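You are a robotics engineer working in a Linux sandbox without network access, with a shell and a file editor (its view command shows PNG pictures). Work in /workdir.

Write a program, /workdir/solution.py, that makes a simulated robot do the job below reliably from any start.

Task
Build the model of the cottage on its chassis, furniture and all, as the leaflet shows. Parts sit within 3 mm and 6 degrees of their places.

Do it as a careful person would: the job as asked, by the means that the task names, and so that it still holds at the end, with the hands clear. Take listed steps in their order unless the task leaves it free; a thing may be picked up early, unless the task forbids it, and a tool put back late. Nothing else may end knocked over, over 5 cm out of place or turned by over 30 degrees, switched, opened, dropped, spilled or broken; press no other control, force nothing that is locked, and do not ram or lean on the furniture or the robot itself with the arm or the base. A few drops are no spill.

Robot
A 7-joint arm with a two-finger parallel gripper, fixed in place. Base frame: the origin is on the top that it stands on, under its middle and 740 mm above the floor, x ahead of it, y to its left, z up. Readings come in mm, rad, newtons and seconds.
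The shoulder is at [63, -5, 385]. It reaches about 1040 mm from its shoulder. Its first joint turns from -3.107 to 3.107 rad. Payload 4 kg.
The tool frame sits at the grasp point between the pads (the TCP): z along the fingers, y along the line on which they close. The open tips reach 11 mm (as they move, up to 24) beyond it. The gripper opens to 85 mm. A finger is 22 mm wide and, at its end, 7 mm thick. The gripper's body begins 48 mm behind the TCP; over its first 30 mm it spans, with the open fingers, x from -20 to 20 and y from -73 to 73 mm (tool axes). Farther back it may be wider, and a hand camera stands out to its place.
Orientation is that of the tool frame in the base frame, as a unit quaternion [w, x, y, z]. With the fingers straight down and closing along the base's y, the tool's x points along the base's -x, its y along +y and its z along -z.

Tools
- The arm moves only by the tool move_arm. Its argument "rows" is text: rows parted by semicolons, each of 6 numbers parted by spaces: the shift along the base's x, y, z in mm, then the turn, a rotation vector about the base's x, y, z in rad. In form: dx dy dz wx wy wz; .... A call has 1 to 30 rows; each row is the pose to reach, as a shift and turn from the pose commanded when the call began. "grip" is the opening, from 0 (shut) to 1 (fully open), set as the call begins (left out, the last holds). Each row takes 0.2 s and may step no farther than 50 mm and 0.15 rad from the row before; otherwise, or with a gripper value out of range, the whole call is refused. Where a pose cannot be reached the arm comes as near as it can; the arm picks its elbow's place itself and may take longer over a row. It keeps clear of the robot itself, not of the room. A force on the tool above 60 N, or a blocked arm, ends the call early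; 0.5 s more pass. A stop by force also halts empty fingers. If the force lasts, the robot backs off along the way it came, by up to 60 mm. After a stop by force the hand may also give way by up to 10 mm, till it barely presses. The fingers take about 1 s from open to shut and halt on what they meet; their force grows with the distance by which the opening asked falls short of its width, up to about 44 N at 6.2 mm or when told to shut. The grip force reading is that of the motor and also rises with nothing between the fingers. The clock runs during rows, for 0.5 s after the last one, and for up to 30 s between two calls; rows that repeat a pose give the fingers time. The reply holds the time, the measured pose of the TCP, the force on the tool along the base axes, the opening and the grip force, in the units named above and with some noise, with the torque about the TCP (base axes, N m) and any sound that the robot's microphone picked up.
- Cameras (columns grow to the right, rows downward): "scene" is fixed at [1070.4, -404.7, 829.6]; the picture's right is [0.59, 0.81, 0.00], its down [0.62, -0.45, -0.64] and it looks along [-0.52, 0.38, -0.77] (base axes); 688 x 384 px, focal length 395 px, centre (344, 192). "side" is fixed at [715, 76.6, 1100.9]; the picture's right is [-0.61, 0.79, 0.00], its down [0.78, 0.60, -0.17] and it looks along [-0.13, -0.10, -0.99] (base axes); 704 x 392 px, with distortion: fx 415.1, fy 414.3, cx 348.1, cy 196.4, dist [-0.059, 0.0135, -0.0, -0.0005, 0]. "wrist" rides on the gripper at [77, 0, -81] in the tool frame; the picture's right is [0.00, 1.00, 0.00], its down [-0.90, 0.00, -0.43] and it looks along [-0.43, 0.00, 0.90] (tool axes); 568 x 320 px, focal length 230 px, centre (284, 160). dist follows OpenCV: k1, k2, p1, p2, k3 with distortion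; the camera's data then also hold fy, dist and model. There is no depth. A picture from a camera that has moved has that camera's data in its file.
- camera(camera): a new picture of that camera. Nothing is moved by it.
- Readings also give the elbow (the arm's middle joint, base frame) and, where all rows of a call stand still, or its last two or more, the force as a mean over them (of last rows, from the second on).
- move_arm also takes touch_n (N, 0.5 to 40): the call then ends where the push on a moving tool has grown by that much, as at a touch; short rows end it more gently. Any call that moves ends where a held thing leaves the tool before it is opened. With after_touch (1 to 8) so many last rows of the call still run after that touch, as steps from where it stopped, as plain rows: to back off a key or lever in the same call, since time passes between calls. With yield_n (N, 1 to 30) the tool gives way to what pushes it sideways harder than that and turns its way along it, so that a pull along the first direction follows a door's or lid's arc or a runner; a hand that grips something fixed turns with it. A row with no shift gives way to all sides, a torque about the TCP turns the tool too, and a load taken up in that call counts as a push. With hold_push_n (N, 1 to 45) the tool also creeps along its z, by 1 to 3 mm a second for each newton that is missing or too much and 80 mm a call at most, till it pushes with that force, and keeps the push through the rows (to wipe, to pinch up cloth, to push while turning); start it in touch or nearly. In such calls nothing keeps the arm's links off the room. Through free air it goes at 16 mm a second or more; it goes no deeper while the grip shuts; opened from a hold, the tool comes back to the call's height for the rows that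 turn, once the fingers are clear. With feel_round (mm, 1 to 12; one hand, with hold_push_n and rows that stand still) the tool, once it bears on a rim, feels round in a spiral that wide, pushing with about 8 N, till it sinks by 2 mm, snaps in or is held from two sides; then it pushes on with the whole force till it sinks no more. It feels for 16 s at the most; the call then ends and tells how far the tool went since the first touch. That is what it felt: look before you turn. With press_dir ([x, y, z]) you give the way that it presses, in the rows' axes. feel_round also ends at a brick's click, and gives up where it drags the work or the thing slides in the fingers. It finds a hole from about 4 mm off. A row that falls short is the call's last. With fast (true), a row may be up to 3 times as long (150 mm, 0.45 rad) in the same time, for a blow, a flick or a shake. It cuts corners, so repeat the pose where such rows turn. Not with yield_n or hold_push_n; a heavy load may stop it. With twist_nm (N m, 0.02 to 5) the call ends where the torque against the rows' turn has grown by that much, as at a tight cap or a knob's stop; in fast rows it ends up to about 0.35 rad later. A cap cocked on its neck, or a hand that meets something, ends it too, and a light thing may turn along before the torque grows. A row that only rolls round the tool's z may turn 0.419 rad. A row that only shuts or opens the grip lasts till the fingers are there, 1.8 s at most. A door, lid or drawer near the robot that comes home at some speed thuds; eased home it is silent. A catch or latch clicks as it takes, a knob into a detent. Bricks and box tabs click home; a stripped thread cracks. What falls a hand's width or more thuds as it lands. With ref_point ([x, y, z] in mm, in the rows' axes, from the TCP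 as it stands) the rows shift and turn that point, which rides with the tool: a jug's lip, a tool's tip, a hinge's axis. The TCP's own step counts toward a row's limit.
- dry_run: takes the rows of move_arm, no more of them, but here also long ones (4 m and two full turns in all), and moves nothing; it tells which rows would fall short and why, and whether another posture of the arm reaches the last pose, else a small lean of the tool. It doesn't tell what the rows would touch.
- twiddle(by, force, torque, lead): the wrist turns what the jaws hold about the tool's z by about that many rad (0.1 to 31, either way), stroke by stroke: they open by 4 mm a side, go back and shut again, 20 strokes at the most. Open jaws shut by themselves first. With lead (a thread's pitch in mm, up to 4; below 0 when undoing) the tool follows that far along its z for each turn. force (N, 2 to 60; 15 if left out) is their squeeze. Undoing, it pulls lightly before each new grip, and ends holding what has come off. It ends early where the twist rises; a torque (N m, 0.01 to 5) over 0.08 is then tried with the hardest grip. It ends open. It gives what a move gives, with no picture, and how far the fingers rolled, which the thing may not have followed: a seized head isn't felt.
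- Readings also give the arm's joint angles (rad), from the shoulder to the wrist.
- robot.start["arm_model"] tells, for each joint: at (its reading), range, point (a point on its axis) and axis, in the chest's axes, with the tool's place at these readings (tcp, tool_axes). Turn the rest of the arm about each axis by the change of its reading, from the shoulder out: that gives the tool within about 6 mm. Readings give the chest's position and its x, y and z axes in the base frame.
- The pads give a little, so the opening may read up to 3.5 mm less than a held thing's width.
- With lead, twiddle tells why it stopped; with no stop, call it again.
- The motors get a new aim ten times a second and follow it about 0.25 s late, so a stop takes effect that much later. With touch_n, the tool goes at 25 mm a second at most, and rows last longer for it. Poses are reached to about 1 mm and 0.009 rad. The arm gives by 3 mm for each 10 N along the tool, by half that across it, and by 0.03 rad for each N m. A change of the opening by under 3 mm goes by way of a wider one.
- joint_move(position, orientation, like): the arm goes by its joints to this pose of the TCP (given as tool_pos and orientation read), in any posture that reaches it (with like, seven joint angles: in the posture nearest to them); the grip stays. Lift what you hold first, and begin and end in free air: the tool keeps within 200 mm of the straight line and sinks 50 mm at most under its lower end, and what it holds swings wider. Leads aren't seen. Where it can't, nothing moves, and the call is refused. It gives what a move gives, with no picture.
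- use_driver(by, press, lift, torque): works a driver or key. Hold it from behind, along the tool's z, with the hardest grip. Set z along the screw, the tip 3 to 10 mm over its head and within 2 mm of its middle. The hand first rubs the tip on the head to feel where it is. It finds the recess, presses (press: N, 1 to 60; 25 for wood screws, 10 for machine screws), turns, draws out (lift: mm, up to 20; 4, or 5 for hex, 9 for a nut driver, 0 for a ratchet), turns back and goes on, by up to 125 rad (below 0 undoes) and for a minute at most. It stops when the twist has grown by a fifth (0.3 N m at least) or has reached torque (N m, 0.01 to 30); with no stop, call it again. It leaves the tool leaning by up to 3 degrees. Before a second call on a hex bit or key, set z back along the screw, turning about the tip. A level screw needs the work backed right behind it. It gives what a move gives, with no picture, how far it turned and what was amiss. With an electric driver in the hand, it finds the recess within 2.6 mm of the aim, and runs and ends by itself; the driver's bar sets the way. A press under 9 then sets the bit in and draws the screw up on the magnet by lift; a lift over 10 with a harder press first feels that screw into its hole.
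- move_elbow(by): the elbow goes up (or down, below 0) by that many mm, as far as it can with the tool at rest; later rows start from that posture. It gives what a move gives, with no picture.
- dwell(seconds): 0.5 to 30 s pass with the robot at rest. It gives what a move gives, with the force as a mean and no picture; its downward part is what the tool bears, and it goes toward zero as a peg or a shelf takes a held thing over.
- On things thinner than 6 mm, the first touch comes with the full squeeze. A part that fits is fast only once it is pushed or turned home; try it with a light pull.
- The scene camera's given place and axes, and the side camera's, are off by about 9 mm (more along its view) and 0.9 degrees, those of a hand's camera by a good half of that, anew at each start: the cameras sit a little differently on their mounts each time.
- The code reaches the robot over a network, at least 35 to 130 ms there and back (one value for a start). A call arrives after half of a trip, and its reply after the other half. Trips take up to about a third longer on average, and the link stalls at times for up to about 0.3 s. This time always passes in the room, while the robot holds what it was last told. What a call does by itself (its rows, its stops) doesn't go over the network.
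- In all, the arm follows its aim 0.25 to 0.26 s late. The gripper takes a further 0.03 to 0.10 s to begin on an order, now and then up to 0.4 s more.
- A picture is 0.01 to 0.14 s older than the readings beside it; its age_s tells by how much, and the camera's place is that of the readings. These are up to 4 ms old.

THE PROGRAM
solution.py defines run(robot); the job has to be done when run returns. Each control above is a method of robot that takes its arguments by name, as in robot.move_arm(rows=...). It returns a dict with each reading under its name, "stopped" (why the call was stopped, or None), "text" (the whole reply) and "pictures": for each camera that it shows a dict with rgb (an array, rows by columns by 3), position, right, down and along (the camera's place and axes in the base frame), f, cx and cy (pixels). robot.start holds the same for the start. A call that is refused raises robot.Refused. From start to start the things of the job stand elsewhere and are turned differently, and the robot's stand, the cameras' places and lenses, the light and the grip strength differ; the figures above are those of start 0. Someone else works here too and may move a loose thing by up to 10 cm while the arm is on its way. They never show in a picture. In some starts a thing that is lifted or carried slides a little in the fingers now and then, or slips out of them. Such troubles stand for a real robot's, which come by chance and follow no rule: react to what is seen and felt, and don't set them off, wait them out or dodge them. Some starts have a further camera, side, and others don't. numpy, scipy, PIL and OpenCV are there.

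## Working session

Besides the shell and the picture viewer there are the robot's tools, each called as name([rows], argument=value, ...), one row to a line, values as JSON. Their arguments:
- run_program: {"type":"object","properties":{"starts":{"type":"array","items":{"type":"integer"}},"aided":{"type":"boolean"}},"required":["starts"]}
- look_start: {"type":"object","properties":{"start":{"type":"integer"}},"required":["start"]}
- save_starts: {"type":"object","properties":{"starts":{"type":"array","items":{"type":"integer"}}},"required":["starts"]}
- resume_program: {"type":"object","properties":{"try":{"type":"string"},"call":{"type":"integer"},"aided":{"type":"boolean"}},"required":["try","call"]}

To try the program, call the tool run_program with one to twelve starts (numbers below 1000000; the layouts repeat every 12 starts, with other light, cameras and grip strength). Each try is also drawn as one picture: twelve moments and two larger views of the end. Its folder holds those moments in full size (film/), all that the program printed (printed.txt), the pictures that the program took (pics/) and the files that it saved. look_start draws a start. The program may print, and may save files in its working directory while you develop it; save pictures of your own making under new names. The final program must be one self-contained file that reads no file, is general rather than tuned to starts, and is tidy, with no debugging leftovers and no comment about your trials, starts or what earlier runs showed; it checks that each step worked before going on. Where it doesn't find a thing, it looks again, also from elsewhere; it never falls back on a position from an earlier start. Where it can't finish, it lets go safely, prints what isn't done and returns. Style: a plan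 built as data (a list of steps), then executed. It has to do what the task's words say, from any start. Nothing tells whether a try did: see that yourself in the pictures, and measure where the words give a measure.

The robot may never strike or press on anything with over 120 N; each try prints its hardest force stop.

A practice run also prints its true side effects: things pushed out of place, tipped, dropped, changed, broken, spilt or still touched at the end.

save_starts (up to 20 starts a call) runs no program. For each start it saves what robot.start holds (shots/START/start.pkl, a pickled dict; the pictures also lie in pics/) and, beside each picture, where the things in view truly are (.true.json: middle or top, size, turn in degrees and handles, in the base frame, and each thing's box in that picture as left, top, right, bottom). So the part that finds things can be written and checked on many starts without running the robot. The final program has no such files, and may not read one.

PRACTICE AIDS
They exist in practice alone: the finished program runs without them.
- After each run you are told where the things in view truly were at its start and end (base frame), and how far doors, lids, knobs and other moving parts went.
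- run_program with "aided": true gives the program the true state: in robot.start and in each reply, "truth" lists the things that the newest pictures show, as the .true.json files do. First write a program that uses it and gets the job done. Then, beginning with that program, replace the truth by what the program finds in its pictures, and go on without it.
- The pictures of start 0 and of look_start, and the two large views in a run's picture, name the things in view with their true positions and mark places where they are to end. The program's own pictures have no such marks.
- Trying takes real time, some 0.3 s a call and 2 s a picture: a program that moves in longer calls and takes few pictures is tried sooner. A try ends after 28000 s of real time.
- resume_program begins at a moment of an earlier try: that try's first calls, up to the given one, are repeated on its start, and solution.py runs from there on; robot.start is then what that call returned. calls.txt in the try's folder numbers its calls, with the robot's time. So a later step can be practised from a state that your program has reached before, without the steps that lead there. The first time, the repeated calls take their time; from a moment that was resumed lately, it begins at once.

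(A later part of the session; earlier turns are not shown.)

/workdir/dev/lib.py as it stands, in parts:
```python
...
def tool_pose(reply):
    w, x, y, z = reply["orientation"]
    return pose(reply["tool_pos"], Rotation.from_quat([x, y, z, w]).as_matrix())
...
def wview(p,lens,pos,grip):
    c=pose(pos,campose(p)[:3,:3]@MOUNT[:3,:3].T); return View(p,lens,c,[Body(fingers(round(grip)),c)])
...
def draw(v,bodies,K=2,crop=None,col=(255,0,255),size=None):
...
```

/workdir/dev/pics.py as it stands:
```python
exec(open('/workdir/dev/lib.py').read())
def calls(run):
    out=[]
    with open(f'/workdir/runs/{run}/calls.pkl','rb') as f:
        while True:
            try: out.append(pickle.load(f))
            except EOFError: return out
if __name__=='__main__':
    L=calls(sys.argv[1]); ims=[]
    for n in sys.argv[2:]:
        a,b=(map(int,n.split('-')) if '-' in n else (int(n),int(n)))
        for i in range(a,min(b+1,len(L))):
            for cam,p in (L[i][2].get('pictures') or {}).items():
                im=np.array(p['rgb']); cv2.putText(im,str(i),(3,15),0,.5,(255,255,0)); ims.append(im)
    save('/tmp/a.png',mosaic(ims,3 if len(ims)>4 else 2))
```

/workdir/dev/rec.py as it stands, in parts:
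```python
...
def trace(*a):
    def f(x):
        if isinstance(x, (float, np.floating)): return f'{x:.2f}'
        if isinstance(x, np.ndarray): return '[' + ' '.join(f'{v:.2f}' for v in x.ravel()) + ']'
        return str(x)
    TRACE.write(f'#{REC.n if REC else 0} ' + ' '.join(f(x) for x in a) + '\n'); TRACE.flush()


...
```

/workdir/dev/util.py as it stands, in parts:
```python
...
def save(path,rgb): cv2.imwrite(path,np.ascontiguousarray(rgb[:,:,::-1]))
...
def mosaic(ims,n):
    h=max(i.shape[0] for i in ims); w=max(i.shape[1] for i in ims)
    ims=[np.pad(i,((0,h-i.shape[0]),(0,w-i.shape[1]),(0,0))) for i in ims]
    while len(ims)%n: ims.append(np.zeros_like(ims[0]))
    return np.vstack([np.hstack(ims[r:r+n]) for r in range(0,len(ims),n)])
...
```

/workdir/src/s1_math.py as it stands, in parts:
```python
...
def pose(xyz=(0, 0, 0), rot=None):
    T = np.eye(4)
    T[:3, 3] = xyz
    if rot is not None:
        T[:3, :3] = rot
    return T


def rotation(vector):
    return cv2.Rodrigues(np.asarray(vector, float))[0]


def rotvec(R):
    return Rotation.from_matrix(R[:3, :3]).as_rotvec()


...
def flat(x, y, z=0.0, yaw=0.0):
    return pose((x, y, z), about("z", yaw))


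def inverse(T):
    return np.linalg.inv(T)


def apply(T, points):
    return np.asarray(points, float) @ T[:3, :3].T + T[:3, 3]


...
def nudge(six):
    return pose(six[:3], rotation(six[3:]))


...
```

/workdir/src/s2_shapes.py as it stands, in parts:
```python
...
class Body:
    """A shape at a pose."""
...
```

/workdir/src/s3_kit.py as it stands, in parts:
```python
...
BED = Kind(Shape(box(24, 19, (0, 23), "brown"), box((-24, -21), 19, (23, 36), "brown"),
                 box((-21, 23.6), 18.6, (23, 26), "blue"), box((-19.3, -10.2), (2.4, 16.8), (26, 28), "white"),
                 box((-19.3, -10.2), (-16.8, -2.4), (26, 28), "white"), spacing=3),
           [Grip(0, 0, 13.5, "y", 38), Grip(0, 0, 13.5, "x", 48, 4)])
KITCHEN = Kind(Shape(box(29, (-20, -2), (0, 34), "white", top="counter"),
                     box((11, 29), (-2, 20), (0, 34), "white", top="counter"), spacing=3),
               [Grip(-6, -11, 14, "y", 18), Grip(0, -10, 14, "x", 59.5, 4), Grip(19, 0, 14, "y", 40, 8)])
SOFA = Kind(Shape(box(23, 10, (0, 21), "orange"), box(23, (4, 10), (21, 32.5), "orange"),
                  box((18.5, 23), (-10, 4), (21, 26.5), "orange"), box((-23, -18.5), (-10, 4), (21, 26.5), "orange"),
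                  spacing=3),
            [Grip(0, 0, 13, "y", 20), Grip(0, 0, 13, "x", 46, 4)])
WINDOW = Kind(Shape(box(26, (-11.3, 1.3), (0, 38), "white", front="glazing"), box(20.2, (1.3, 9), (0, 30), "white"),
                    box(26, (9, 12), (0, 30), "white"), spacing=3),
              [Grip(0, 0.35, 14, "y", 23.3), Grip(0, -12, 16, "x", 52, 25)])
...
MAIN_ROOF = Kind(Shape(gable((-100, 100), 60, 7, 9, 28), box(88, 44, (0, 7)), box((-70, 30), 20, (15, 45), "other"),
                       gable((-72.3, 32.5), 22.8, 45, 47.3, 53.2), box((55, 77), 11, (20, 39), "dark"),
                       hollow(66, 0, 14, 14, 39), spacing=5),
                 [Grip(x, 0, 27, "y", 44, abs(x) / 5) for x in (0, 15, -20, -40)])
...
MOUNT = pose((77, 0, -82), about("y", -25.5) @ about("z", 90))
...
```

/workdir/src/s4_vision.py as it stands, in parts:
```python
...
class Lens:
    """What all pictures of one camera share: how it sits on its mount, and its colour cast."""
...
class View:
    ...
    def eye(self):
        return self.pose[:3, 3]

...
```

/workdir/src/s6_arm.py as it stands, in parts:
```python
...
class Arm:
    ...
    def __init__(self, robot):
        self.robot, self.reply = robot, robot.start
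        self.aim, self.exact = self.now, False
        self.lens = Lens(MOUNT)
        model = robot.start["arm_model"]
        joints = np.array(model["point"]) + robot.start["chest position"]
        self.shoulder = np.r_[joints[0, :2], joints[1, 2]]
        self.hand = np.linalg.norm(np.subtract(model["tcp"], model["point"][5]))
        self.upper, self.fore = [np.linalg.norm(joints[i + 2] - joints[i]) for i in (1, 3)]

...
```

View /workdir/runs/013_start121/film.png

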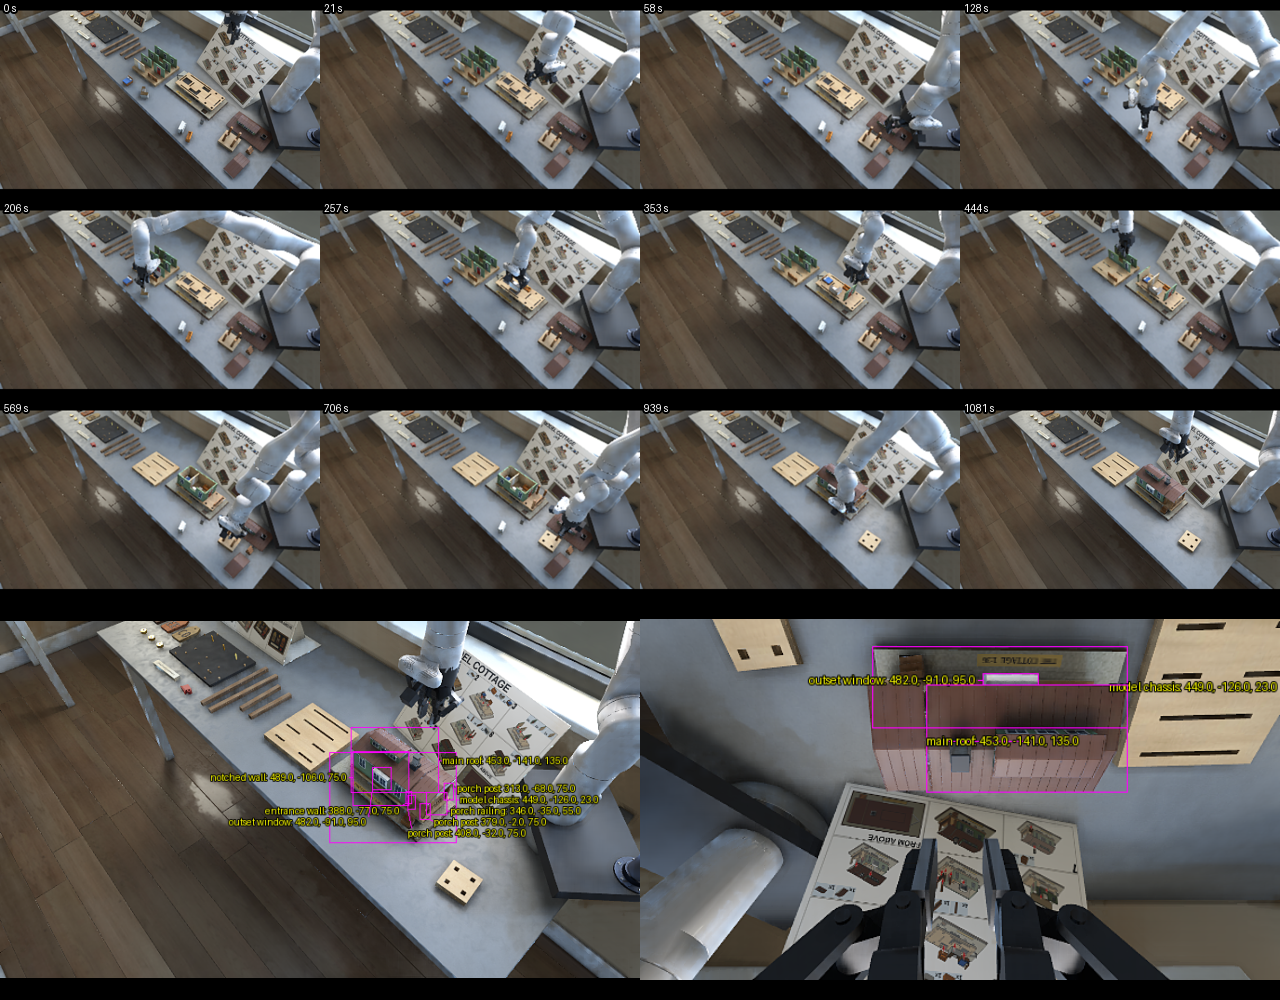

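```bash
cd /workdir; grep -v travel runs/013_start121/trace.txt | cut -c1-170 | awk 'NR<75'; echo ...; grep -v travel runs/013_start121/trace.txt | sed -n '/===== window/,$p' | cut -c1-230
```

```text
#2 hint 0.51 [440.30 -138.29 0.00] 135.41
#5 confirm [np.float64(0.96), np.float64(0.24), np.float64(0.43)]
#14 cal [np.float64(0.96), np.float64(0.96), np.float64(0.36), np.float64(0.95), np.float64(0.97)]
#14 calibrated 0.96 [453.13 -145.07 0.00] 136.38 [-0.93 -3.15 -5.77 0.22 0.25 -0.19]
#16 leaflet 0.84 [57.79 153.12 0.00] -12.00
#36 locate rack 0.39 0.75 0.47 [685.01 -316.62 0.00] 137.51 10
#36 locate main roof 0.29 0.74 0.57 [188.95 94.24 0.00] 136.58 10
#36 locate post stand 0.55 0.80 0.53 [300.10 158.31 0.00] 140.53 10
#36 locate porch roof 0.56 0.69 0.93 [282.92 273.98 0.00] -47.40 10
#36 locate bed 0.28 0.71 0.26 [842.47 -195.97 0.00] 47.75 10
#36 locate sofa 0.57 0.75 0.89 [493.03 148.31 0.00] 68.88 10
#36 locate steps 0.45 0.81 0.82 [212.20 203.76 0.00] -132.83 10
#36 locate window 0.07 0.61 0.45 [526.76 101.14 0.00] 67.15 10
#38 locate window 0.07 0.46 0.43 [524.56 95.89 0.00] 67.87 11
#40 locate window 0.08 0.47 0.47 [524.49 95.66 0.00] 67.99 12
#42 locate window 0.11 0.50 0.34 [525.68 98.54 0.00] 67.76 13
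#44 locate window 0.11 0.50 0.24 [525.66 98.49 0.00] 67.78 14
#44 locate kitchen 0.24 0.69 0.44 [731.83 -112.92 0.00] 86.11 14
#46 locate kitchen 0.25 0.67 0.36 [731.84 -113.48 0.00] 86.28 15
#48 locate kitchen 0.30 0.70 0.34 [731.93 -113.43 0.00] 86.30 16
#48 locate chimney 0.30 0.73 0.58 [423.90 60.52 0.00] 150.27 16
#48 ===== sofa 188.60
#48 plan 0.00 20 0 [0.00 0.00 0.00] False
#51 sight sofa 0.64 97 0.40 [-0.53 0.34 0.00 0.00 0.00 0.00]
#53 grip True [-1.09 0.08 -1.04 -0.12 -0.22 -0.09] 20.00 20
#54 hold 0.58 0.67 63 [-0.91 -0.13 1.83 0.04 -0.04 0.02] true [0.20 0.30 -0.70 -0.00 0.00]
#56 lifted True 20.00 [0.0, -0.6, -0.7]
#57 hold 0.61 0.65 64 [-1.67 -0.13 1.11 0.05 2.49 0.03] true [1.00 0.30 -0.50 -0.00 0.00]
#59 hold 0.51 0.62 63 [-0.52 -0.24 1.52 0.05 -0.50 0.00] true [0.70 0.10 -0.20 -0.20 0.00]
#59 sight chassis 0.92 555 0.35 [0.09 -0.09 0.00 0.00 0.00 -0.01]
#62 hold 0.55 0.61 63 [-0.55 -0.15 1.50 0.04 -0.16 0.01] true [0.50 0.30 -0.50 -0.20 0.00]
#62 sight chassis 0.93 516 0.35 [0.19 0.19 0.00 0.00 0.00 0.00]
#64 down [-0.46 -0.75 -0.10 0.02 0.03 -0.16] False
#65 push 0 [-0.60 -0.75 -0.20 0.02 0.03 -0.16] 
#66 hold 0.40 0.55 62 [-0.97 -0.20 2.29 0.00 -2.65 0.00] true [0.20 0.20 0.00 -0.30 0.00]
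#66 sits [np.float64(0.58), np.float64(0.35), np.float64(0.32)] 50 [-0.24 -0.11 0.46 0.47 0.75 0.26] true [-0.40 -0.90 -0.20 -0.40 0.00]
#70 sight chassis 0.91 699 0.32 [-0.02 -0.17 0.00 0.00 0.00 0.00]
#70 sits [np.float64(0.54), np.float64(0.49), np.float64(0.36)] 90 [0.04 -0.00 -0.48 -0.64 0.07 -0.04] true [0.30 -0.10 0.80 -0.40 0.00]
#70 ===== kitchen 235.40
#70 plan 0.00 59.50 0 [0.00 0.00 0.00] False
#73 sight kitchen 0.55 98 0.04 [0.49 0.57 0.00 0.00 0.00 -0.46]
#75 grip True [-0.61 -1.89 1.00 0.12 0.22 0.19] 59.90 59.50
#76 hold 0.47 0.68 103 [1.51 -0.12 -2.79 0.08 0.17 -0.05] true [0.50 -0.00 -1.00 0.20 0.00]
#78 lifted True 59.90 [0.9, 0.0, -0.9]
#79 hold 0.68 0.68 103 [0.16 -0.24 -0.19 0.08 0.02 -0.04] true [-1.70 0.50 2.20 0.20 0.00]
#81 hold 0.61 0.61 103 [0.05 -0.08 -0.13 -0.00 -0.19 -0.02] true [-1.90 0.20 1.70 0.60 0.00]
#81 sight chassis 0.87 636 0.18 [0.09 0.04 0.00 0.00 0.00 -0.03]
#84 hold 0.63 0.64 103 [0.36 -0.25 -0.39 0.07 0.04 -0.07] true [-1.40 0.10 2.60 0.60 0.00]
#84 sight chassis 0.80 684 0.14 [-0.32 0.13 0.00 0.00 0.00 0.01]
#86 down [-0.25 0.25 12.72 0.16 -0.05 -0.04] True
#87 push 2.50 [0.63 -1.23 2.43 -0.47 0.23 -0.45] stopped in row 4: it sank and bears again, or is held from two sides; the commanded pose is now the measured one
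#88 push 4 [3.59 -1.47 0.14 -0.40 0.69 -1.68] chest axes: [[1.0, 0.0, 0.0001], [0.0, 1.0, 0.0], [-0.0001, 0.0, 1.0]]
#89 hold 0.24 0.42 102 [2.81 -0.24 -1.86 0.07 3.19 -0.07] true [-2.00 -0.60 -0.90 0.20 0.00]
#89 sits [np.float64(0.15), np.float64(0.13), np.float64(0.15)] 73 [0.74 0.20 0.82 0.84 -1.62 0.84] true [4.40 0.70 1.00 -1.30 0.00]
#93 sight chassis 0.86 753 0.14 [3.16 -0.26 0.00 0.00 0.00 0.17]
#93 sits [np.float64(0.47), np.float64(0.56), np.float64(0.45)] 83 [0.03 0.32 5.20 2.38 1.24 0.31] true [1.20 0.90 1.00 0.50 0.00]
#93 ===== bed 287.60
#93 plan 20.00 48 0 [0.00 0.00 0.00] False
#96 sight bed 0.70 73 0.33 [-0.38 -0.02 0.00 0.00 0.00 0.90]
#98 grip True [-1.44 2.84 -0.20 0.05 -0.06 -0.20] 47.80 48
#99 hold 0.56 0.69 95 [-1.31 0.45 2.37 -0.01 0.05 0.01] true [0.80 0.00 0.30 0.10 0.00]
#101 lifted True 47.80 [-0.2, -0.9, 0.6]
#102 hold 0.56 0.73 96 [-1.41 0.45 2.60 -0.03 0.50 0.04] true [0.30 0.20 0.30 0.10 0.00]
#104 hold 0.70 0.70 94 [0.06 0.25 -0.08 -0.01 -0.14 -0.01] true [1.10 -0.00 -2.40 -0.50 0.00]
#104 sight chassis 0.83 619 0.17 [0.01 0.61 0.00 0.00 0.00 0.02]
#107 hold 0.69 0.70 94 [0.37 0.22 -0.18 -0.02 -0.54 0.00] true [1.50 0.10 -2.10 -0.50 0.00]
#107 sight chassis 0.85 540 0.14 [0.08 -0.01 0.00 0.00 0.00 -0.02]
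#109 down [-0.39 0.02 -2.22 0.01 -0.05 -0.04] False
#110 push 0 [-0.45 0.10 -3.00 -0.18 0.15 -0.02] 
#111 hold 0.57 0.57 95 [0.32 0.17 -0.77 0.01 0.42 -0.05] true [1.50 0.30 -2.70 -0.50 0.00]
#111 sits [np.float64(0.69), np.float64(0.66), np.float64(0.35)] 77 [-0.22 -0.06 -2.14 -0.05 -0.56 0.19] true [-0.70 -0.30 0.00 -0.50 0.00]
#115 sight chassis 0.85 814 0.26 [0.11 -0.14 0.00 0.00 0.00 -0.03]
#115 sits [np.float64(0.77), np.float64(0.74), np.float64(0.53)] 86 [-0.23 -0.02 -2.81 0.02 -0.12 -0.20] true [-0.80 -0.20 0.00 -0.50 0.00]
#115 ===== entrance wall 321.00
...
#336 ===== window 727.00
#336 plan 0.00 23.30 0 [0.00 0.00 0.00] False
#339 sight window 0.68 116 0.16 [2.64 -0.38 0.00 0.00 0.00 0.98]
#341 grip True [-2.51 0.95 -1.09 -0.10 0.35 -0.05] 23.60 23.30
#342 hold 0.71 0.76 88 [-0.65 -0.24 0.37 0.01 0.76 -0.05] true [0.20 -0.30 -0.00 0.10 0.00]
#344 lifted True 23.60 [-0.8, 0.0, 0.0]
#345 hold 0.71 0.75 88 [-0.59 -0.26 0.31 0.00 0.83 -0.08] true [0.20 -0.10 0.10 0.10 0.00]
#347 hold 0.72 0.71 88 [-0.09 -0.14 0.41 0.03 -0.40 -0.07] true [0.20 -0.40 -0.40 -0.20 0.00]
#347 sight chassis 0.67 567 -0.02 [-0.10 0.37 0.00 0.00 0.00 0.11]
#350 hold 0.72 0.72 88 [-0.02 -0.14 0.30 0.02 -0.32 -0.06] true [-0.20 -0.20 -0.20 0.30 0.00]
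#350 sight chassis 0.68 588 -0.06 [0.22 -0.20 0.00 0.00 0.00 0.02]
#352 down [0.40 0.35 -0.20 0.02 -0.09 0.10] False
#353 push 0 [0.23 0.14 -0.30 0.13 -0.05 0.10] 
#354 hold 0.65 0.67 88 [0.57 -0.17 -0.40 -0.03 0.28 -0.09] true [-0.20 -0.00 -0.30 0.40 0.00]
#354 sits [np.float64(0.72), np.float64(0.47), np.float64(0.48)] 78 [-0.07 0.06 -0.27 0.31 0.01 0.48] true [0.40 0.10 0.00 0.50 0.00]
#358 sight chassis 0.70 711 -0.03 [-0.18 -0.11 0.00 0.00 0.00 -0.00]
#358 sits [np.float64(0.81), np.float64(0.8), np.float64(0.55)] 86 [-0.07 0.31 0.44 2.21 0.51 0.31] true [1.20 -0.60 0.00 0.50 2.00]
#358 ===== porch roof 761.10
#358 plan 0.00 55 0 [0.00 0.00 0.00] False
#361 sight porch roof 0.73 112 0.56 [0.19 0.19 0.00 0.00 0.00 0.29]
#363 grip True [0.39 0.32 3.10 -0.04 0.11 -0.04] 55.10 55
#364 hold 0.61 0.79 74 [-1.01 -0.17 -0.10 0.01 0.31 0.10] true -
#366 lifted True 55.10 [0.0, 0.2, -0.3]
#367 hold 0.82 0.84 74 [0.02 -0.14 -0.03 0.03 -0.40 0.10] true -
#369 hold 0.83 0.80 75 [1.92 -0.11 0.01 0.04 -1.39 0.05] true -
#369 sight chassis 0.60 528 -0.01 [0.09 0.04 0.00 0.00 0.00 0.09]
#372 hold 0.83 0.84 74 [0.03 -0.13 0.00 0.03 -0.39 0.09] true -
#372 sight chassis 0.65 502 -0.04 [0.12 0.07 0.00 0.00 0.00 -0.01]
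#374 down [0.68 0.41 0.60 0.26 -0.15 -0.03] True
#375 push 0 [1.25 0.54 0.40 0.26 -0.15 -0.03] 
#376 hold 0.86 0.86 74 [-0.04 -0.15 -0.04 0.08 -0.32 0.07] true -
#376 sits [np.float64(0.85), np.float64(0.22), np.float64(0.15)] 74 [1.05 0.20 0.32 -0.04 -0.14 -0.10] true -
#380 sight chassis 0.70 732 0.03 [-0.11 -0.06 0.00 0.00 0.00 -0.10]
#380 sits [np.float64(0.7), np.float64(0.69), np.float64(0.33)] 106 [0.84 0.28 0.45 -0.35 0.19 -0.01] true -
#380 ===== main roof 795.40
#380 plan 30.00 44 12 [60.00 -15.00 0.00] True
#383 sight main roof 0.60 224 0.20 [-0.36 -0.46 0.00 0.00 0.00 0.06]
#385 grip True [-1.54 0.22 -0.87 0.07 -0.06 0.13] 43.90 44
#386 hold 0.45 0.54 150 [0.89 -0.57 -1.67 -0.36 -0.39 0.24] true [0.90 0.10 0.00 -0.60 0.00]
#388 lifted True 43.90 [-0.5, -0.3, -1.9]
#389 hold 0.58 0.64 150 [1.21 -0.53 -2.10 -0.37 -0.64 0.15] true [0.20 0.10 -0.20 -0.60 0.00]
#391 hold 0.58 0.61 151 [0.93 -0.17 -0.92 -0.35 -0.56 0.07] true [-0.00 0.30 0.30 -0.70 0.00]
#395 plan 0.00 44 0 [0.00 0.00 0.00] False
#398 sight main roof 0.63 209 0.25 [0.37 0.56 0.00 0.00 -0.00 -0.41]
#400 grip True [-1.19 -1.04 -0.21 -0.02 0.08 -0.29] 43.70 44
#401 hold 0.48 0.56 155 [0.14 -0.65 -0.85 -0.31 0.39 -0.03] true [-0.20 0.20 -0.40 0.60 0.00]
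#403 lifted True 43.70 [0.3, -0.3, -0.7]
#404 hold 0.47 0.61 157 [0.36 -0.71 -1.43 -0.28 0.24 0.01] true [0.10 0.00 0.40 -0.30 0.00]
#406 hold 0.53 0.67 157 [0.36 -0.60 -1.53 -0.30 0.16 -0.09] true [0.30 -0.50 -0.30 0.40 0.00]
#406 sight chassis 0.64 427 -0.07 [-0.70 0.77 0.00 0.00 0.00 0.13]
#409 hold 0.55 0.60 157 [0.28 -0.58 -1.35 -0.27 0.13 -0.16] true [0.10 0.10 -0.20 0.40 0.00]
#409 sight chassis 0.00 0 -0.05 [0.00 0.00 0.00 0.00 0.00 -0.00]
#411 down [0.20 0.01 0.70 -0.11 0.04 -0.12] True
#412 push 0 [0.13 0.08 0.70 -0.11 0.04 -0.12] 
#413 hold 0.54 0.65 156 [0.46 -0.60 -1.74 -0.19 0.11 -0.20] true [-0.30 0.10 -0.70 0.40 0.00]
#413 sits [np.float64(0.62), np.float64(0.65), np.float64(0.31)] 157 [0.44 0.47 2.41 -0.41 -0.04 0.29] true [-0.20 0.00 1.40 0.40 0.00]
#417 sight chassis 0.57 215 0.05 [0.08 0.63 0.00 0.00 0.00 0.15]
#417 sits [np.float64(0.69), np.float64(0.72), np.float64(0.72)] 209 [0.44 0.14 2.74 -0.03 -0.19 0.07] true [-0.30 -0.60 1.40 0.30 0.00]
#417 ===== steps 883.90
#417 plan 15.00 28 0 [0.00 0.00 0.00] False
#420 sight steps 0.85 93 0.46 [-0.73 0.19 0.00 0.00 0.00 -0.89]
#422 grip True [-1.54 -0.70 -3.39 0.31 0.02 0.05] 27.70 28
#423 hold 0.61 0.65 75 [-0.66 -0.06 0.82 0.01 -0.37 -0.01] true -
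#425 lifted True 27.70 [0.4, -0.5, 0.6]
#426 hold 0.66 0.72 75 [-0.94 -0.01 1.08 -0.01 -0.13 0.02] true -
#428 hold 0.68 0.77 75 [-1.25 -0.06 1.26 -0.02 0.20 0.03] true -
#428 sight chassis 0.68 618 -0.01 [-0.04 -1.47 0.00 0.00 0.00 -0.23]
#431 hold 0.64 0.68 75 [-0.31 -0.05 0.65 -0.00 -0.99 0.01] true -
#431 sight chassis 0.55 274 -0.15 [0.61 -0.11 0.00 0.00 0.00 0.08]
#433 down [-2.31 -1.29 9.80 -0.01 0.17 0.15] True
#434 push 2.50 [-0.31 0.32 3.56 0.79 -0.28 -0.01] stopped in row 4: it sank and bears again, or is held from two sides; the commanded pose is now the measured one
#435 push 4 [0.75 2.98 2.77 0.99 -0.06 -0.45] chest axes: [[1.0, 0.0, 0.0001], [0.0, 1.0, 0.0], [-0.0001, 0.0, 1.0]]
#439 hold 0.84 0.86 73 [-0.91 -0.10 -0.67 0.03 -0.07 -0.03] true -
#439 sight chassis 0.60 610 0.04 [0.39 1.63 0.00 0.00 0.00 0.38]
#442 hold 0.49 0.60 73 [-1.67 0.04 0.11 0.02 0.99 -0.02] true -
#442 sight chassis 0.58 307 -0.10 [0.21 -0.23 0.00 0.00 0.00 0.14]
#444 down [0.05 0.21 3.20 -0.05 0.02 -0.03] True
#445 push 0 [-0.19 0.05 2.82 0.20 0.03 -0.03] 
#446 push 2.50 [-0.48 0.25 2.80 -0.04 -0.20 -0.32] chest axes: [[1.0, 0.0, 0.0001], [0.0, 1.0, 0.0], [-0.0001, 0.0, 1.0]]
#447 push 4 [-1.21 0.59 2.04 1.69 1.31 0.64] stopped in row 4: it sank and bears again, or is held from two sides; the commanded pose is now the measured one
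#451 hold 0.31 0.72 73 [-1.44 -0.38 -1.13 0.14 0.40 -0.11] true -
#451 sight chassis 0.66 619 0.03 [-0.11 -0.06 0.00 0.00 0.00 -0.05]
#454 hold 0.53 0.56 73 [0.76 -0.28 -0.73 0.07 -0.65 -0.05] true -
#454 sight chassis 0.53 270 -0.13 [-0.03 0.10 0.00 0.00 0.00 0.08]
#456 down [-0.65 -0.41 9.26 -0.26 0.19 -0.14] True
#457 push 2.50 [-0.15 1.13 3.26 -0.26 0.08 0.73] chest axes: [[1.0, 0.0, 0.0001], [0.0, 1.0, 0.0], [-0.0001, 0.0, 1.0]]
#458 push 4 [0.30 3.33 2.30 3.98 -0.77 1.77] chest axes: [[1.0, 0.0, 0.0001], [0.0, 1.0, 0.0], [-0.0001, 0.0, 1.0]]
#459 TROUBLE it does not go into its place chest axes: [[1.0, 0.0, -0.0001], [0.0, 1.0, 0.0], [0.0001, 0.0, 1.0]]
#464 ===== chimney 1046.50
#464 plan 5.00 17 0 [0.00 0.00 0.00] False
#468 sight chimney 0.75 51 -0.04 [0.16 0.00 0.00 0.00 0.00 0.01]
#470 grip True [-2.18 1.21 2.83 0.10 0.02 -0.10] 16.80 17
#471 hold 0.43 0.54 41 [-1.19 -0.42 1.39 0.08 1.35 -0.03] true -
#473 lifted True 16.80 [0.4, 1.3, 0.6]
#474 hold 0.57 0.70 35 [-1.48 -0.61 1.74 0.12 1.19 -0.04] true -
#476 hold 0.53 0.61 35 [-1.19 -0.52 1.36 0.10 1.13 -0.04] true -
#476 sight chassis 0.36 417 0.04 [-1.76 -2.25 0.00 0.00 0.00 -0.02]
#479 hold 0.43 0.64 41 [-1.32 -0.51 1.54 0.11 1.16 -0.04] true -
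#479 sight chassis 0.56 396 0.11 [-0.04 -1.27 0.00 0.00 0.00 -1.52]
#481 down [-0.07 0.10 -0.39 0.24 -0.12 0.15] False
#482 push 0 [0.04 0.15 -0.69 0.30 -0.27 0.16] 
#483 hold 0.45 0.55 41 [-1.51 -0.33 1.92 0.08 -5.01 -0.01] true -
#483 sits [np.float64(0.62), np.float64(0.39), np.float64(0.23)] 30 [-0.67 0.17 -0.90 0.62 0.77 0.19] true -
#487 sight chassis 0.63 586 0.08 [0.42 0.22 0.00 0.00 0.00 -0.05]
#487 sits [np.float64(0.72), np.float64(0.56), np.float64(0.44)] 43 [0.19 0.06 -0.27 0.18 -0.39 0.00] true -
```

```bash
cd /workdir; cat > dev/e1.py <<'EOF'
exec(open('/workdir/dev/pics.py').read().split("if __name__")[0])
L=calls(sys.argv[1]); a,b=int(sys.argv[2]),int(sys.argv[3]); aim=tool_pose(L[0][2])
for n,(name,kw,r) in enumerate(L):
    if name=='move_arm':
        d=np.array(kw['rows'].split(';')[-1].split(),float); aim=pose(aim[:3,3]+d[:3],rotation(d[3:])@aim[:3,:3])
    elif name=='joint_move':
        w,x,y,z=kw['orientation']; aim=pose(kw['position'],Rotation.from_quat([x,y,z,w]).as_matrix())
    else: continue
    T=tool_pose(r)
    if a<=n<=b: print(n,name,{k:v for k,v in kw.items() if k in('touch_n','hold_push_n','grip')},len(kw.get('rows','').split(';')),T[:3,3],T[:3,3]-aim[:3,3],np.degrees(rotvec(T@inverse(aim))),bool(r['stopped']), r['time_s'])
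    if r['stopped'] or 'hold_push_n' in kw: aim=T
EOF
python dev/e1.py 013_start121 86 100; python dev/e1.py 013_start121 352 365;  python dev/e1.py 013_start121 411 424
```

```text
86 move_arm {'touch_n': 5} 8 [ 462.2 -114.2   78.1] [ 0.09 -0.32 14.7 ] [-0.08  0.14 -0.04] True 261.9
87 move_arm {'hold_push_n': 12} 4 [ 462.3 -112.7   67.9] [  0.1   1.5 -10.2] [ 0.27 -0.63 -0.41] True 265.7
88 move_arm {'hold_push_n': 12} 4 [ 460.3 -110.4   65.6] [-2.   2.3 -2.3] [-0.37 -0.28 -1.24] False 282.9
90 move_arm {'grip': 0.7647058823529411} 2 [ 460.2 -110.4   65.6] [-0.1  0.   0. ] [-0.05  0.11  0.26] False 284.8
91 move_arm {} 7 [ 454.3 -109.4  132.6] [-5.01  0.8  -2.99] [ 0.35  0.38 -1.23] False 286.8
92 joint_move {} 1 [ 459.  -109.7  135.2] [-0.31  0.5  -0.39] [-0.1  -0.04 -0.26] False 287.6
94 move_arm {'grip': 0.7529411764705882} 1 [ 459.  -110.1  135.7] [-0.31  0.1   0.11] [-0.06 -0.15  0.26] False 289.9
95 move_arm {} 16 [ 820.  -178.8  103.9] [-1.32 -2.04  0.62] [0.11 0.09 0.01] False 293.7
97 move_arm {'touch_n': 8} 4 [ 835.8 -194.4   36.7] [-2.95 -1.19 -0.8 ] [ 0.03  0.16 -0.28] False 297.7
98 move_arm {'grip': 0.0} 1 [ 835.8 -194.4   37.2] [-2.95 -1.19 -0.3 ] [0.02 0.06 0.21] False 299.4
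100 move_arm {} 5 [ 838.  -193.2   52.3] [-0.75  0.01 -0.2 ] [0.06 0.17 0.2 ] False 301.2
352 move_arm {'touch_n': 5} 22 [474.  -92.5 115.2] [-0.48 -0.01  1.8 ] [0.05 0.08 0.1 ] False 754.8
353 move_arm {'hold_push_n': 12} 4 [474.3 -92.4 115.1] [-0.18  0.09  1.7 ] [-0.06  0.13  0.1 ] False 756.2
355 move_arm {'grip': 0.3411764705882353} 2 [474.1 -92.3 115.1] [-0.2  0.1  0. ] [-0. -0. -0.] False 758.2
356 move_arm {} 7 [473.7 -91.1 180. ] [-0.44  0.94 -5.1 ] [-0. -0. -0.] False 760.2
357 joint_move {} 1 [474.4 -92.1 184.8] [ 0.26 -0.06 -0.3 ] [-0. -0. -0.] False 761.1
359 move_arm {'grip': 0.8352941176470589} 1 [474.3 -92.1 184.7] [ 0.16 -0.06 -0.4 ] [-0. -0. -0.] False 764.8
360 move_arm {} 16 [283.2 273.8  96.8] [ 0.28 -0.18 -2.4 ] [ 0.08 -0.21 -0.14] False 768.6
362 move_arm {'touch_n': 8} 4 [283.7 274.   25.9] [ 0.51  0.03 -3.3 ] [ 0.04 -0.11  0.04] False 772.7
363 move_arm {'grip': 0.0} 1 [283.7 274.   26.1] [ 0.51  0.03 -3.1 ] [ 0.04 -0.11  0.04] False 774.4
365 move_arm {} 5 [282.9 274.3  43.5] [-0.29  0.33 -0.7 ] [ 0.04 -0.11  0.04] False 776.1
411 move_arm {'touch_n': 5} 6 [ 451.5 -144.6  157.1] [-0.24  0.08  2.7 ] [ 0.05 -0.1  -0.12] True 877.7
412 move_arm {'hold_push_n': 12} 4 [ 451.5 -144.7  157.1] [ 0.  -0.1  0. ] [-0.  0. -0.] False 879.1
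414 move_arm {'grip': 0.5882352941176471} 2 [ 451.6 -144.7  157.1] [0.1 0.  0. ] [-0.  0. -0.] False 881.0
415 move_arm {} 7 [ 451.7 -143.7  220.8] [ 0.25  1.13 -6.3 ] [-0.  0. -0.] False 883.0
416 joint_move {} 1 [ 451.3 -145.   227.3] [-0.15 -0.17  0.2 ] [-0.  0. -0.] False 883.9
418 move_arm {'grip': 0.5176470588235295} 1 [ 451.4 -145.1  227.2] [-0.05 -0.27  0.1 ] [-0.  0. -0.] False 887.1
419 move_arm {} 19 [196.3 218.3 108.7] [ 0.43 -0.59  2.06] [-0.06 -0.04  0.  ] False 891.5
421 move_arm {'touch_n': 8} 4 [209.8 206.   42.5] [-0.04 -1.03  3.47] [-0.19  0.21 -0.13] False 895.5
422 move_arm {'grip': 0.0} 1 [209.8 206.1  42.7] [-0.04 -0.93  3.67] [-0.19  0.21 -0.13] False 896.7
424 move_arm {} 5 [209.7 206.7  54.2] [-0.14 -0.33  0.17] [-0.09  0.17 -0.12] False 898.5
```

```bash
cd /workdir; cat > dev/e2.py <<'EOF'
exec(open('/workdir/dev/pics.py').read().split("if __name__")[0])
import collections
for run in sys.argv[1:]:
  L=calls(run); aim=tool_pose(L[0][2]); exact=False; E=collections.defaultdict(list); prev=''
  for n,(name,kw,r) in enumerate(L):
    if name=='move_arm':
        rows=np.array([x.split() for x in kw['rows'].split(';')],float); d=rows[-1]; aim=pose(aim[:3,3]+d[:3],rotation(d[3:])@aim[:3,:3])
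        dist=np.linalg.norm(np.diff(np.vstack([np.zeros(3),rows[:,:3]]),axis=0),axis=1).sum()
        tag=('touch%d'%kw['touch_n'] if 'touch_n' in kw else 'grip' if 'grip' in kw else 'plain')+(' long' if dist>150 else ' mid' if dist>20 else ' short')
    elif name=='joint_move':
        w,x,y,z=kw['orientation']; aim=pose(kw['position'],Rotation.from_quat([x,y,z,w]).as_matrix()); exact=True; tag='jm'
    else: continue
    T=tool_pose(r)
    if r['stopped'] or 'hold_push_n' in kw: aim=T; exact=False
    if exact: E[tag].append(np.linalg.norm(T[:3,3]-aim[:3,3]))
  print(run)
  for k,v in sorted(E.items()): print('  ',k,len(v),np.percentile(v,[50,90,100]))
EOF
python dev/e2.py 013_start121 011_start0 011_start6; grep -n "" runs/013_start121/calls.txt | sed -n 360,364p; python - <<'EOF'
exec(open('/workdir/dev/pics.py').read().split("if __name__")[0])
L=calls('013_start121')
for n in (360,362): print(L[n][1], L[n][2]['text'][-300:])
EOF
```

```text
013_start121
   grip short 37 [1.22 3.17 4.18]
   jm 22 [0.63 0.76 0.86]
   plain long 46 [1.79 2.96 4.47]
   plain mid 33 [1.31 2.52 3.25]
   plain short 60 [1.35 2.13 3.18]
   touch5 mid 1 [1.86 1.86 1.86]
   touch5 short 4 [1.47 1.95 2.09]
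   touch8 mid 35 [2.26 3.62 4.22]
   touch8 short 4 [1.01 1.39 1.51]
011_start0
   grip short 36 [0.67 1.08 1.38]
   jm 19 [0.51 0.83 0.97]
   plain long 40 [0.91 1.3  2.19]
   plain mid 42 [0.94 1.45 1.74]
   plain short 35 [0.52 0.88 1.03]
   touch5 short 2 [1.8  2.12 2.2 ]
   touch8 mid 32 [0.89 1.22 1.58]
   touch8 short 3 [0.7  0.96 1.03]
011_start6
   grip short 34 [0.73 3.05 4.47]
   jm 18 [0.54 0.75 0.92]
   plain long 38 [2.31 4.12 6.16]
   plain mid 38 [1.82 3.59 5.41]
   plain short 35 [1.25 2.38 3.22]
   touch5 mid 1 [1.44 1.44 1.44]
   touch8 mid 30 [2.33 3.73 4.51]
   touch8 short 4 [1.38 3.12 3.67]
360:360 768.6 s move_arm
361:361 768.7 s camera
362:362 772.7 s move_arm
363:363 774.4 s move_arm
364:364 774.4 s camera
{'rows': '0.85066 39.25675 -3.75824 0.00035 0.00037 0.12513;-1.96097 77.88372 -7.51648 0.00067 0.00075 0.25025;-8.31159 115.54459 -11.27472 0.00096 0.00116 0.37538;-18.04746 151.92045 -15.03296 0.00123 0.00158 0.50050;-30.98662 186.71238 -18.79120 0.00147 0.00203 0.62563;-46.92123 219.64401 -22.54944 0.00169 0.00249 0.75075;-65.62018 250.46365 -26.30768 0.00189 0.00297 0.87588;-86.83186 278.94622 -30.06592 0.00206 0.00347 1.00101;-110.28704 304.89480 -33.82416 0.00221 0.00399 1.12613;-135.70197 328.14201 -37.58240 0.00233 0.00454 1.25126;-162.78144 348.55091 -41.34064 0.00243 0.00511 1.37638;-191.22200 366.01568 -45.09888 0.00250 0.00570 1.50151;-191.22200 366.01568 -65.49688 0.00250 0.00570 1.50151;-191.22200 366.01568 -85.89487 0.00250 0.00570 1.50151;-191.22200 366.01568 -85.89487 0.00250 0.00570 1.50151;-191.22200 366.01568 -85.89487 0.00250 0.00570 1.50151'} 0.0, 0.0, -0.01]
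grip_width: 71.3
grip_force: 0.1
joint angles: [0.895, 0.691, 0.014, 2.18, -0.028, 0.269, -0.117]
elbow: [230.5, 205.3, 710.1]
joints allow a turn about the tool's z of: [4.189, -4.363]
chest position: [0.2, 0.1, 385.0]
chest axes: [[1.0, 0.0, 0.0], [0.0, 1.0, 0.0], [0.0, 0.0, 1.0]]
{'rows': '0.13605 -0.00470 -35.00000 0.00000 0.00000 0.00251;0.27209 -0.00940 -70.00000 0.00000 0.00000 0.00502;0.27209 -0.00940 -70.00000 0.00000 0.00000 0.00502;0.27209 -0.00940 -70.00000 0.00000 0.00000 0.00502', 'touch_n': 8} 01, -0.05, -0.01]
grip_width: 71.3
grip_force: 0.0
joint angles: [0.888, 0.894, 0.005, 2.168, -0.026, 0.08, -0.11]
elbow: [273.0, 248.7, 649.7]
joints allow a turn about the tool's z of: [4.189, -4.538]
chest position: [0.2, 0.1, 385.0]
chest axes: [[1.0, 0.0, 0.0], [0.0, 1.0, 0.0], [0.0, 0.0, 1.0]]
```

```bash
cd /workdir; cat > dev/e3.py <<'EOF'
exec(open('/workdir/dev/pics.py').read().split("if __name__")[0])
for run in sys.argv[1:]:
  L=calls(run); last=L[0][2]; out=[]
  for n,(name,kw,r) in enumerate(L):
    if name=='joint_move': out.append((np.abs(np.subtract(r['joint angles'],last['joint angles'])).max(), r['time_s']-last['time_s'])); txt=r['text']
    if 'tool_pos' in r: last=r
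  print(run,np.round([o[0] for o in out],3),np.round([o[1] for o in out],1))
print(txt[-400:])
# regression of pose error on the sign of the last joint motion
M=L[0][2]['arm_model']
def jac(q):
    T=np.eye(4); P=[];A=[]
    for j in range(7):
        p=apply(T,M['point'][j]); a=T[:3,:3]@M['axis'][j]; P.append(p);A.append(a)
        T=pose(p,rotation(a*(q[j]-M['at'][j])))@pose(-p)@T
    tcp=apply(T,M['tcp']); return np.array([np.r_[np.cross(a,tcp-p),a*200] for p,a in zip(P,A)]).T
for run in sys.argv[1:]:
  L=calls(run); M=L[0][2]['arm_model']; aim=tool_pose(L[0][2]); exact=False; last=L[0][2]; X=[];Y=[]
  for n,(name,kw,r) in enumerate(L):
    if name=='move_arm':
        d=np.array(kw['rows'].split(';')[-1].split(),float); aim=pose(aim[:3,3]+d[:3],rotation(d[3:])@aim[:3,:3])
    elif name=='joint_move':
        w,x,y,z=kw['orientation']; aim=pose(kw['position'],Rotation.from_quat([x,y,z,w]).as_matrix()); exact=True
    else: continue
    T=tool_pose(r)
    if r['stopped'] or 'hold_push_n' in kw: aim=T; exact=False
    if exact and kw.get('touch_n')==8:
        dq=np.subtract(r['joint angles'],last['joint angles']); J=jac(r['joint angles'])
        X.append(np.c_[J*np.tanh(dq/0.01),J*dq,J]); Y.append(np.r_[T[:3,3]-aim[:3,3],200*rotvec(T@inverse(aim))])
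    last=r
  X=np.vstack(X);Y=np.concatenate(Y)
  for sl in (slice(0,7),slice(7,14),slice(14,21)):
    c=np.linalg.lstsq(X[:,sl],Y,rcond=None)[0]; print(run,(c*1000).round(1),Y.std().round(2),(Y-X[:,sl]@c).std().round(2))
EOF
python dev/e3.py 013_start121 011_start0 011_start6
```

```text
013_start121 [0.   0.01 0.01 0.01 0.01 0.01 0.02 0.01 0.01 0.01 0.01 0.01 0.02 0.01 0.01 0.02 0.   0.02 0.01 0.   0.03 0.01] [0.8 0.8 0.8 0.8 0.8 0.8 0.9 0.8 0.8 0.8 0.8 0.8 0.8 0.8 0.9 0.9 0.8 0.9 0.8 0.8 0.9 0.8]
011_start0 [0.   0.03 0.01 0.   0.   0.01 0.   0.   0.02 0.   0.01 0.01 0.02 0.01 0.01 0.01 0.01 0.   0.01] [0.9 0.9 0.9 0.9 0.9 0.9 0.9 0.9 0.9 0.8 0.9 0.8 0.9 0.8 0.8 0.9 0.9 0.9 0.9]
011_start6 [0.   0.01 0.01 0.01 0.   0.02 0.01 0.02 0.01 0.01 0.02 0.01 0.01 0.02 0.01 0.01 0.01 0.02] [0.8 0.9 0.9 0.8 0.8 0.9 0.8 0.9 0.8 0.8 0.8 0.8 0.8 0.9 0.8 0.8 0.8 0.9]
time_s: 698.8
tool_pos: [410.7, -72.9, 258.7]
orientation: [0.001, 0.304, 0.953, -0.005]
ft_force: [0.1, -0.9, -0.3]
moment: [0.04, 0.0, 0.01]
grip_width: 23.4
grip_force: 0.0
joint angles: [-0.913, 0.51, -0.991, 1.993, 0.548, 0.929, 2.161]
elbow: [176.8, -163.0, 754.8]
chest position: [-0.0, 0.0, 384.8]
chest axes: [[1.0, 0.0, 0.0], [0.0, 1.0, 0.0], [0.0, 0.0, 1.0]]
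013_start121 [ 1.   0.8  0.7  0.1  1.6 -0.1  1.3] 1.05 1.03
013_start121 [ 19.3   4.6  11.  -10.6  -3.3  -1.7  -2.2] 1.05 1.03
013_start121 [ 0.2  0.8 -0.  -0.6  1.   1.4 -1. ] 1.05 1.03
011_start0 [ 0.2  0.3  0.3  0.2 -0.1  0.1 -0.7] 0.5 0.49
011_start0 [  7.    4.    9.1   4.6  -9.    3.1 -11.2] 0.5 0.48
011_start0 [ 0.2  0.3  0.1  0.1  0.2 -0.   0.2] 0.5 0.49
011_start6 [ 0.8 -0.8  0.1 -0.2 -0.6 -0.1 -0.8] 1.12 1.11
011_start6 [ 40.9  -8.5  25.8  10.3 -31.9   7.2 -19.2] 1.12 1.1
011_start6 [ 1.2 -0.3  0.6 -1.2 -2.1  1.3  1.8] 1.12 1.09
```

```bash
cd /workdir; cat > dev/o1.py <<'EOF'
exec(open('/workdir/dev/pics.py').read().split("if __name__")[0])
import re
def lens_of(run):
    l=[l for l in open(f'/workdir/runs/{run}/trace.txt') if 'calibrated' in l][-1]
    v=np.array(re.findall(r'\[([^\]]*)\]',l)[-1].split(),float); return Lens(MOUNT@nudge(np.r_[v[:3],np.radians(v[3:])]))
def view_at(L,n,lens):
    r=[L[i][2] for i in range(n) if 'tool_pos' in L[i][2]][-1]; p=L[n][2]['pictures']['wrist']
    return wview(p,lens,r['tool_pos'],r['grip_width'])
NAMES={'model kitchen':KITCHEN,'model bed':BED,'model sofa':SOFA,'main roof':MAIN_ROOF,'outset window':WINDOW}
def true_body(L,n,name):
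    t=[t for t in L[n][2]['truth'] if t['name']==name][0]; S=NAMES[name].shape
    return Body(S,flat(t['centre'][0],t['centre'][1],t['foot_top_z'][0],t['yaw'])),t
if __name__=='__main__':
    run='013_start121'; L=calls(run); lens=lens_of(run); ims=[]
    for n,name in ((76,'model kitchen'),(93,'model kitchen'),(99,'model bed'),(115,'model bed')):
        v=view_at(L,n,lens); b,t=true_body(L,n,name); print(t)
        ims+=[draw(v,[],crop=b,size=480),draw(v,[b],crop=b,size=480)]
    save('/tmp/a.png',mosaic(ims,4))
EOF
python dev/o1.py
```

```text
{'name': 'model kitchen', 'centre': [732.0, -111.0, 18.0], 'size': [60.0, 41.0, 35.0], 'yaw': 86.0, 'tilt': 0, 'foot_top_z': [0.0, 35.0]}
{'name': 'model kitchen', 'centre': [453.0, -117.0, 54.0], 'size': [60.0, 41.0, 35.0], 'yaw': 137.0, 'tilt': 0, 'foot_top_z': [36.0, 71.0]}
{'name': 'model bed', 'centre': [841.0, -199.0, 18.0], 'size': [48.0, 38.0, 36.0], 'yaw': 49.0, 'tilt': 0, 'foot_top_z': [0.0, 36.0]}
{'name': 'model bed', 'centre': [494.0, -184.0, 54.0], 'size': [48.0, 38.0, 36.0], 'yaw': 136.0, 'tilt': 0, 'foot_top_z': [36.0, 72.0]}
```

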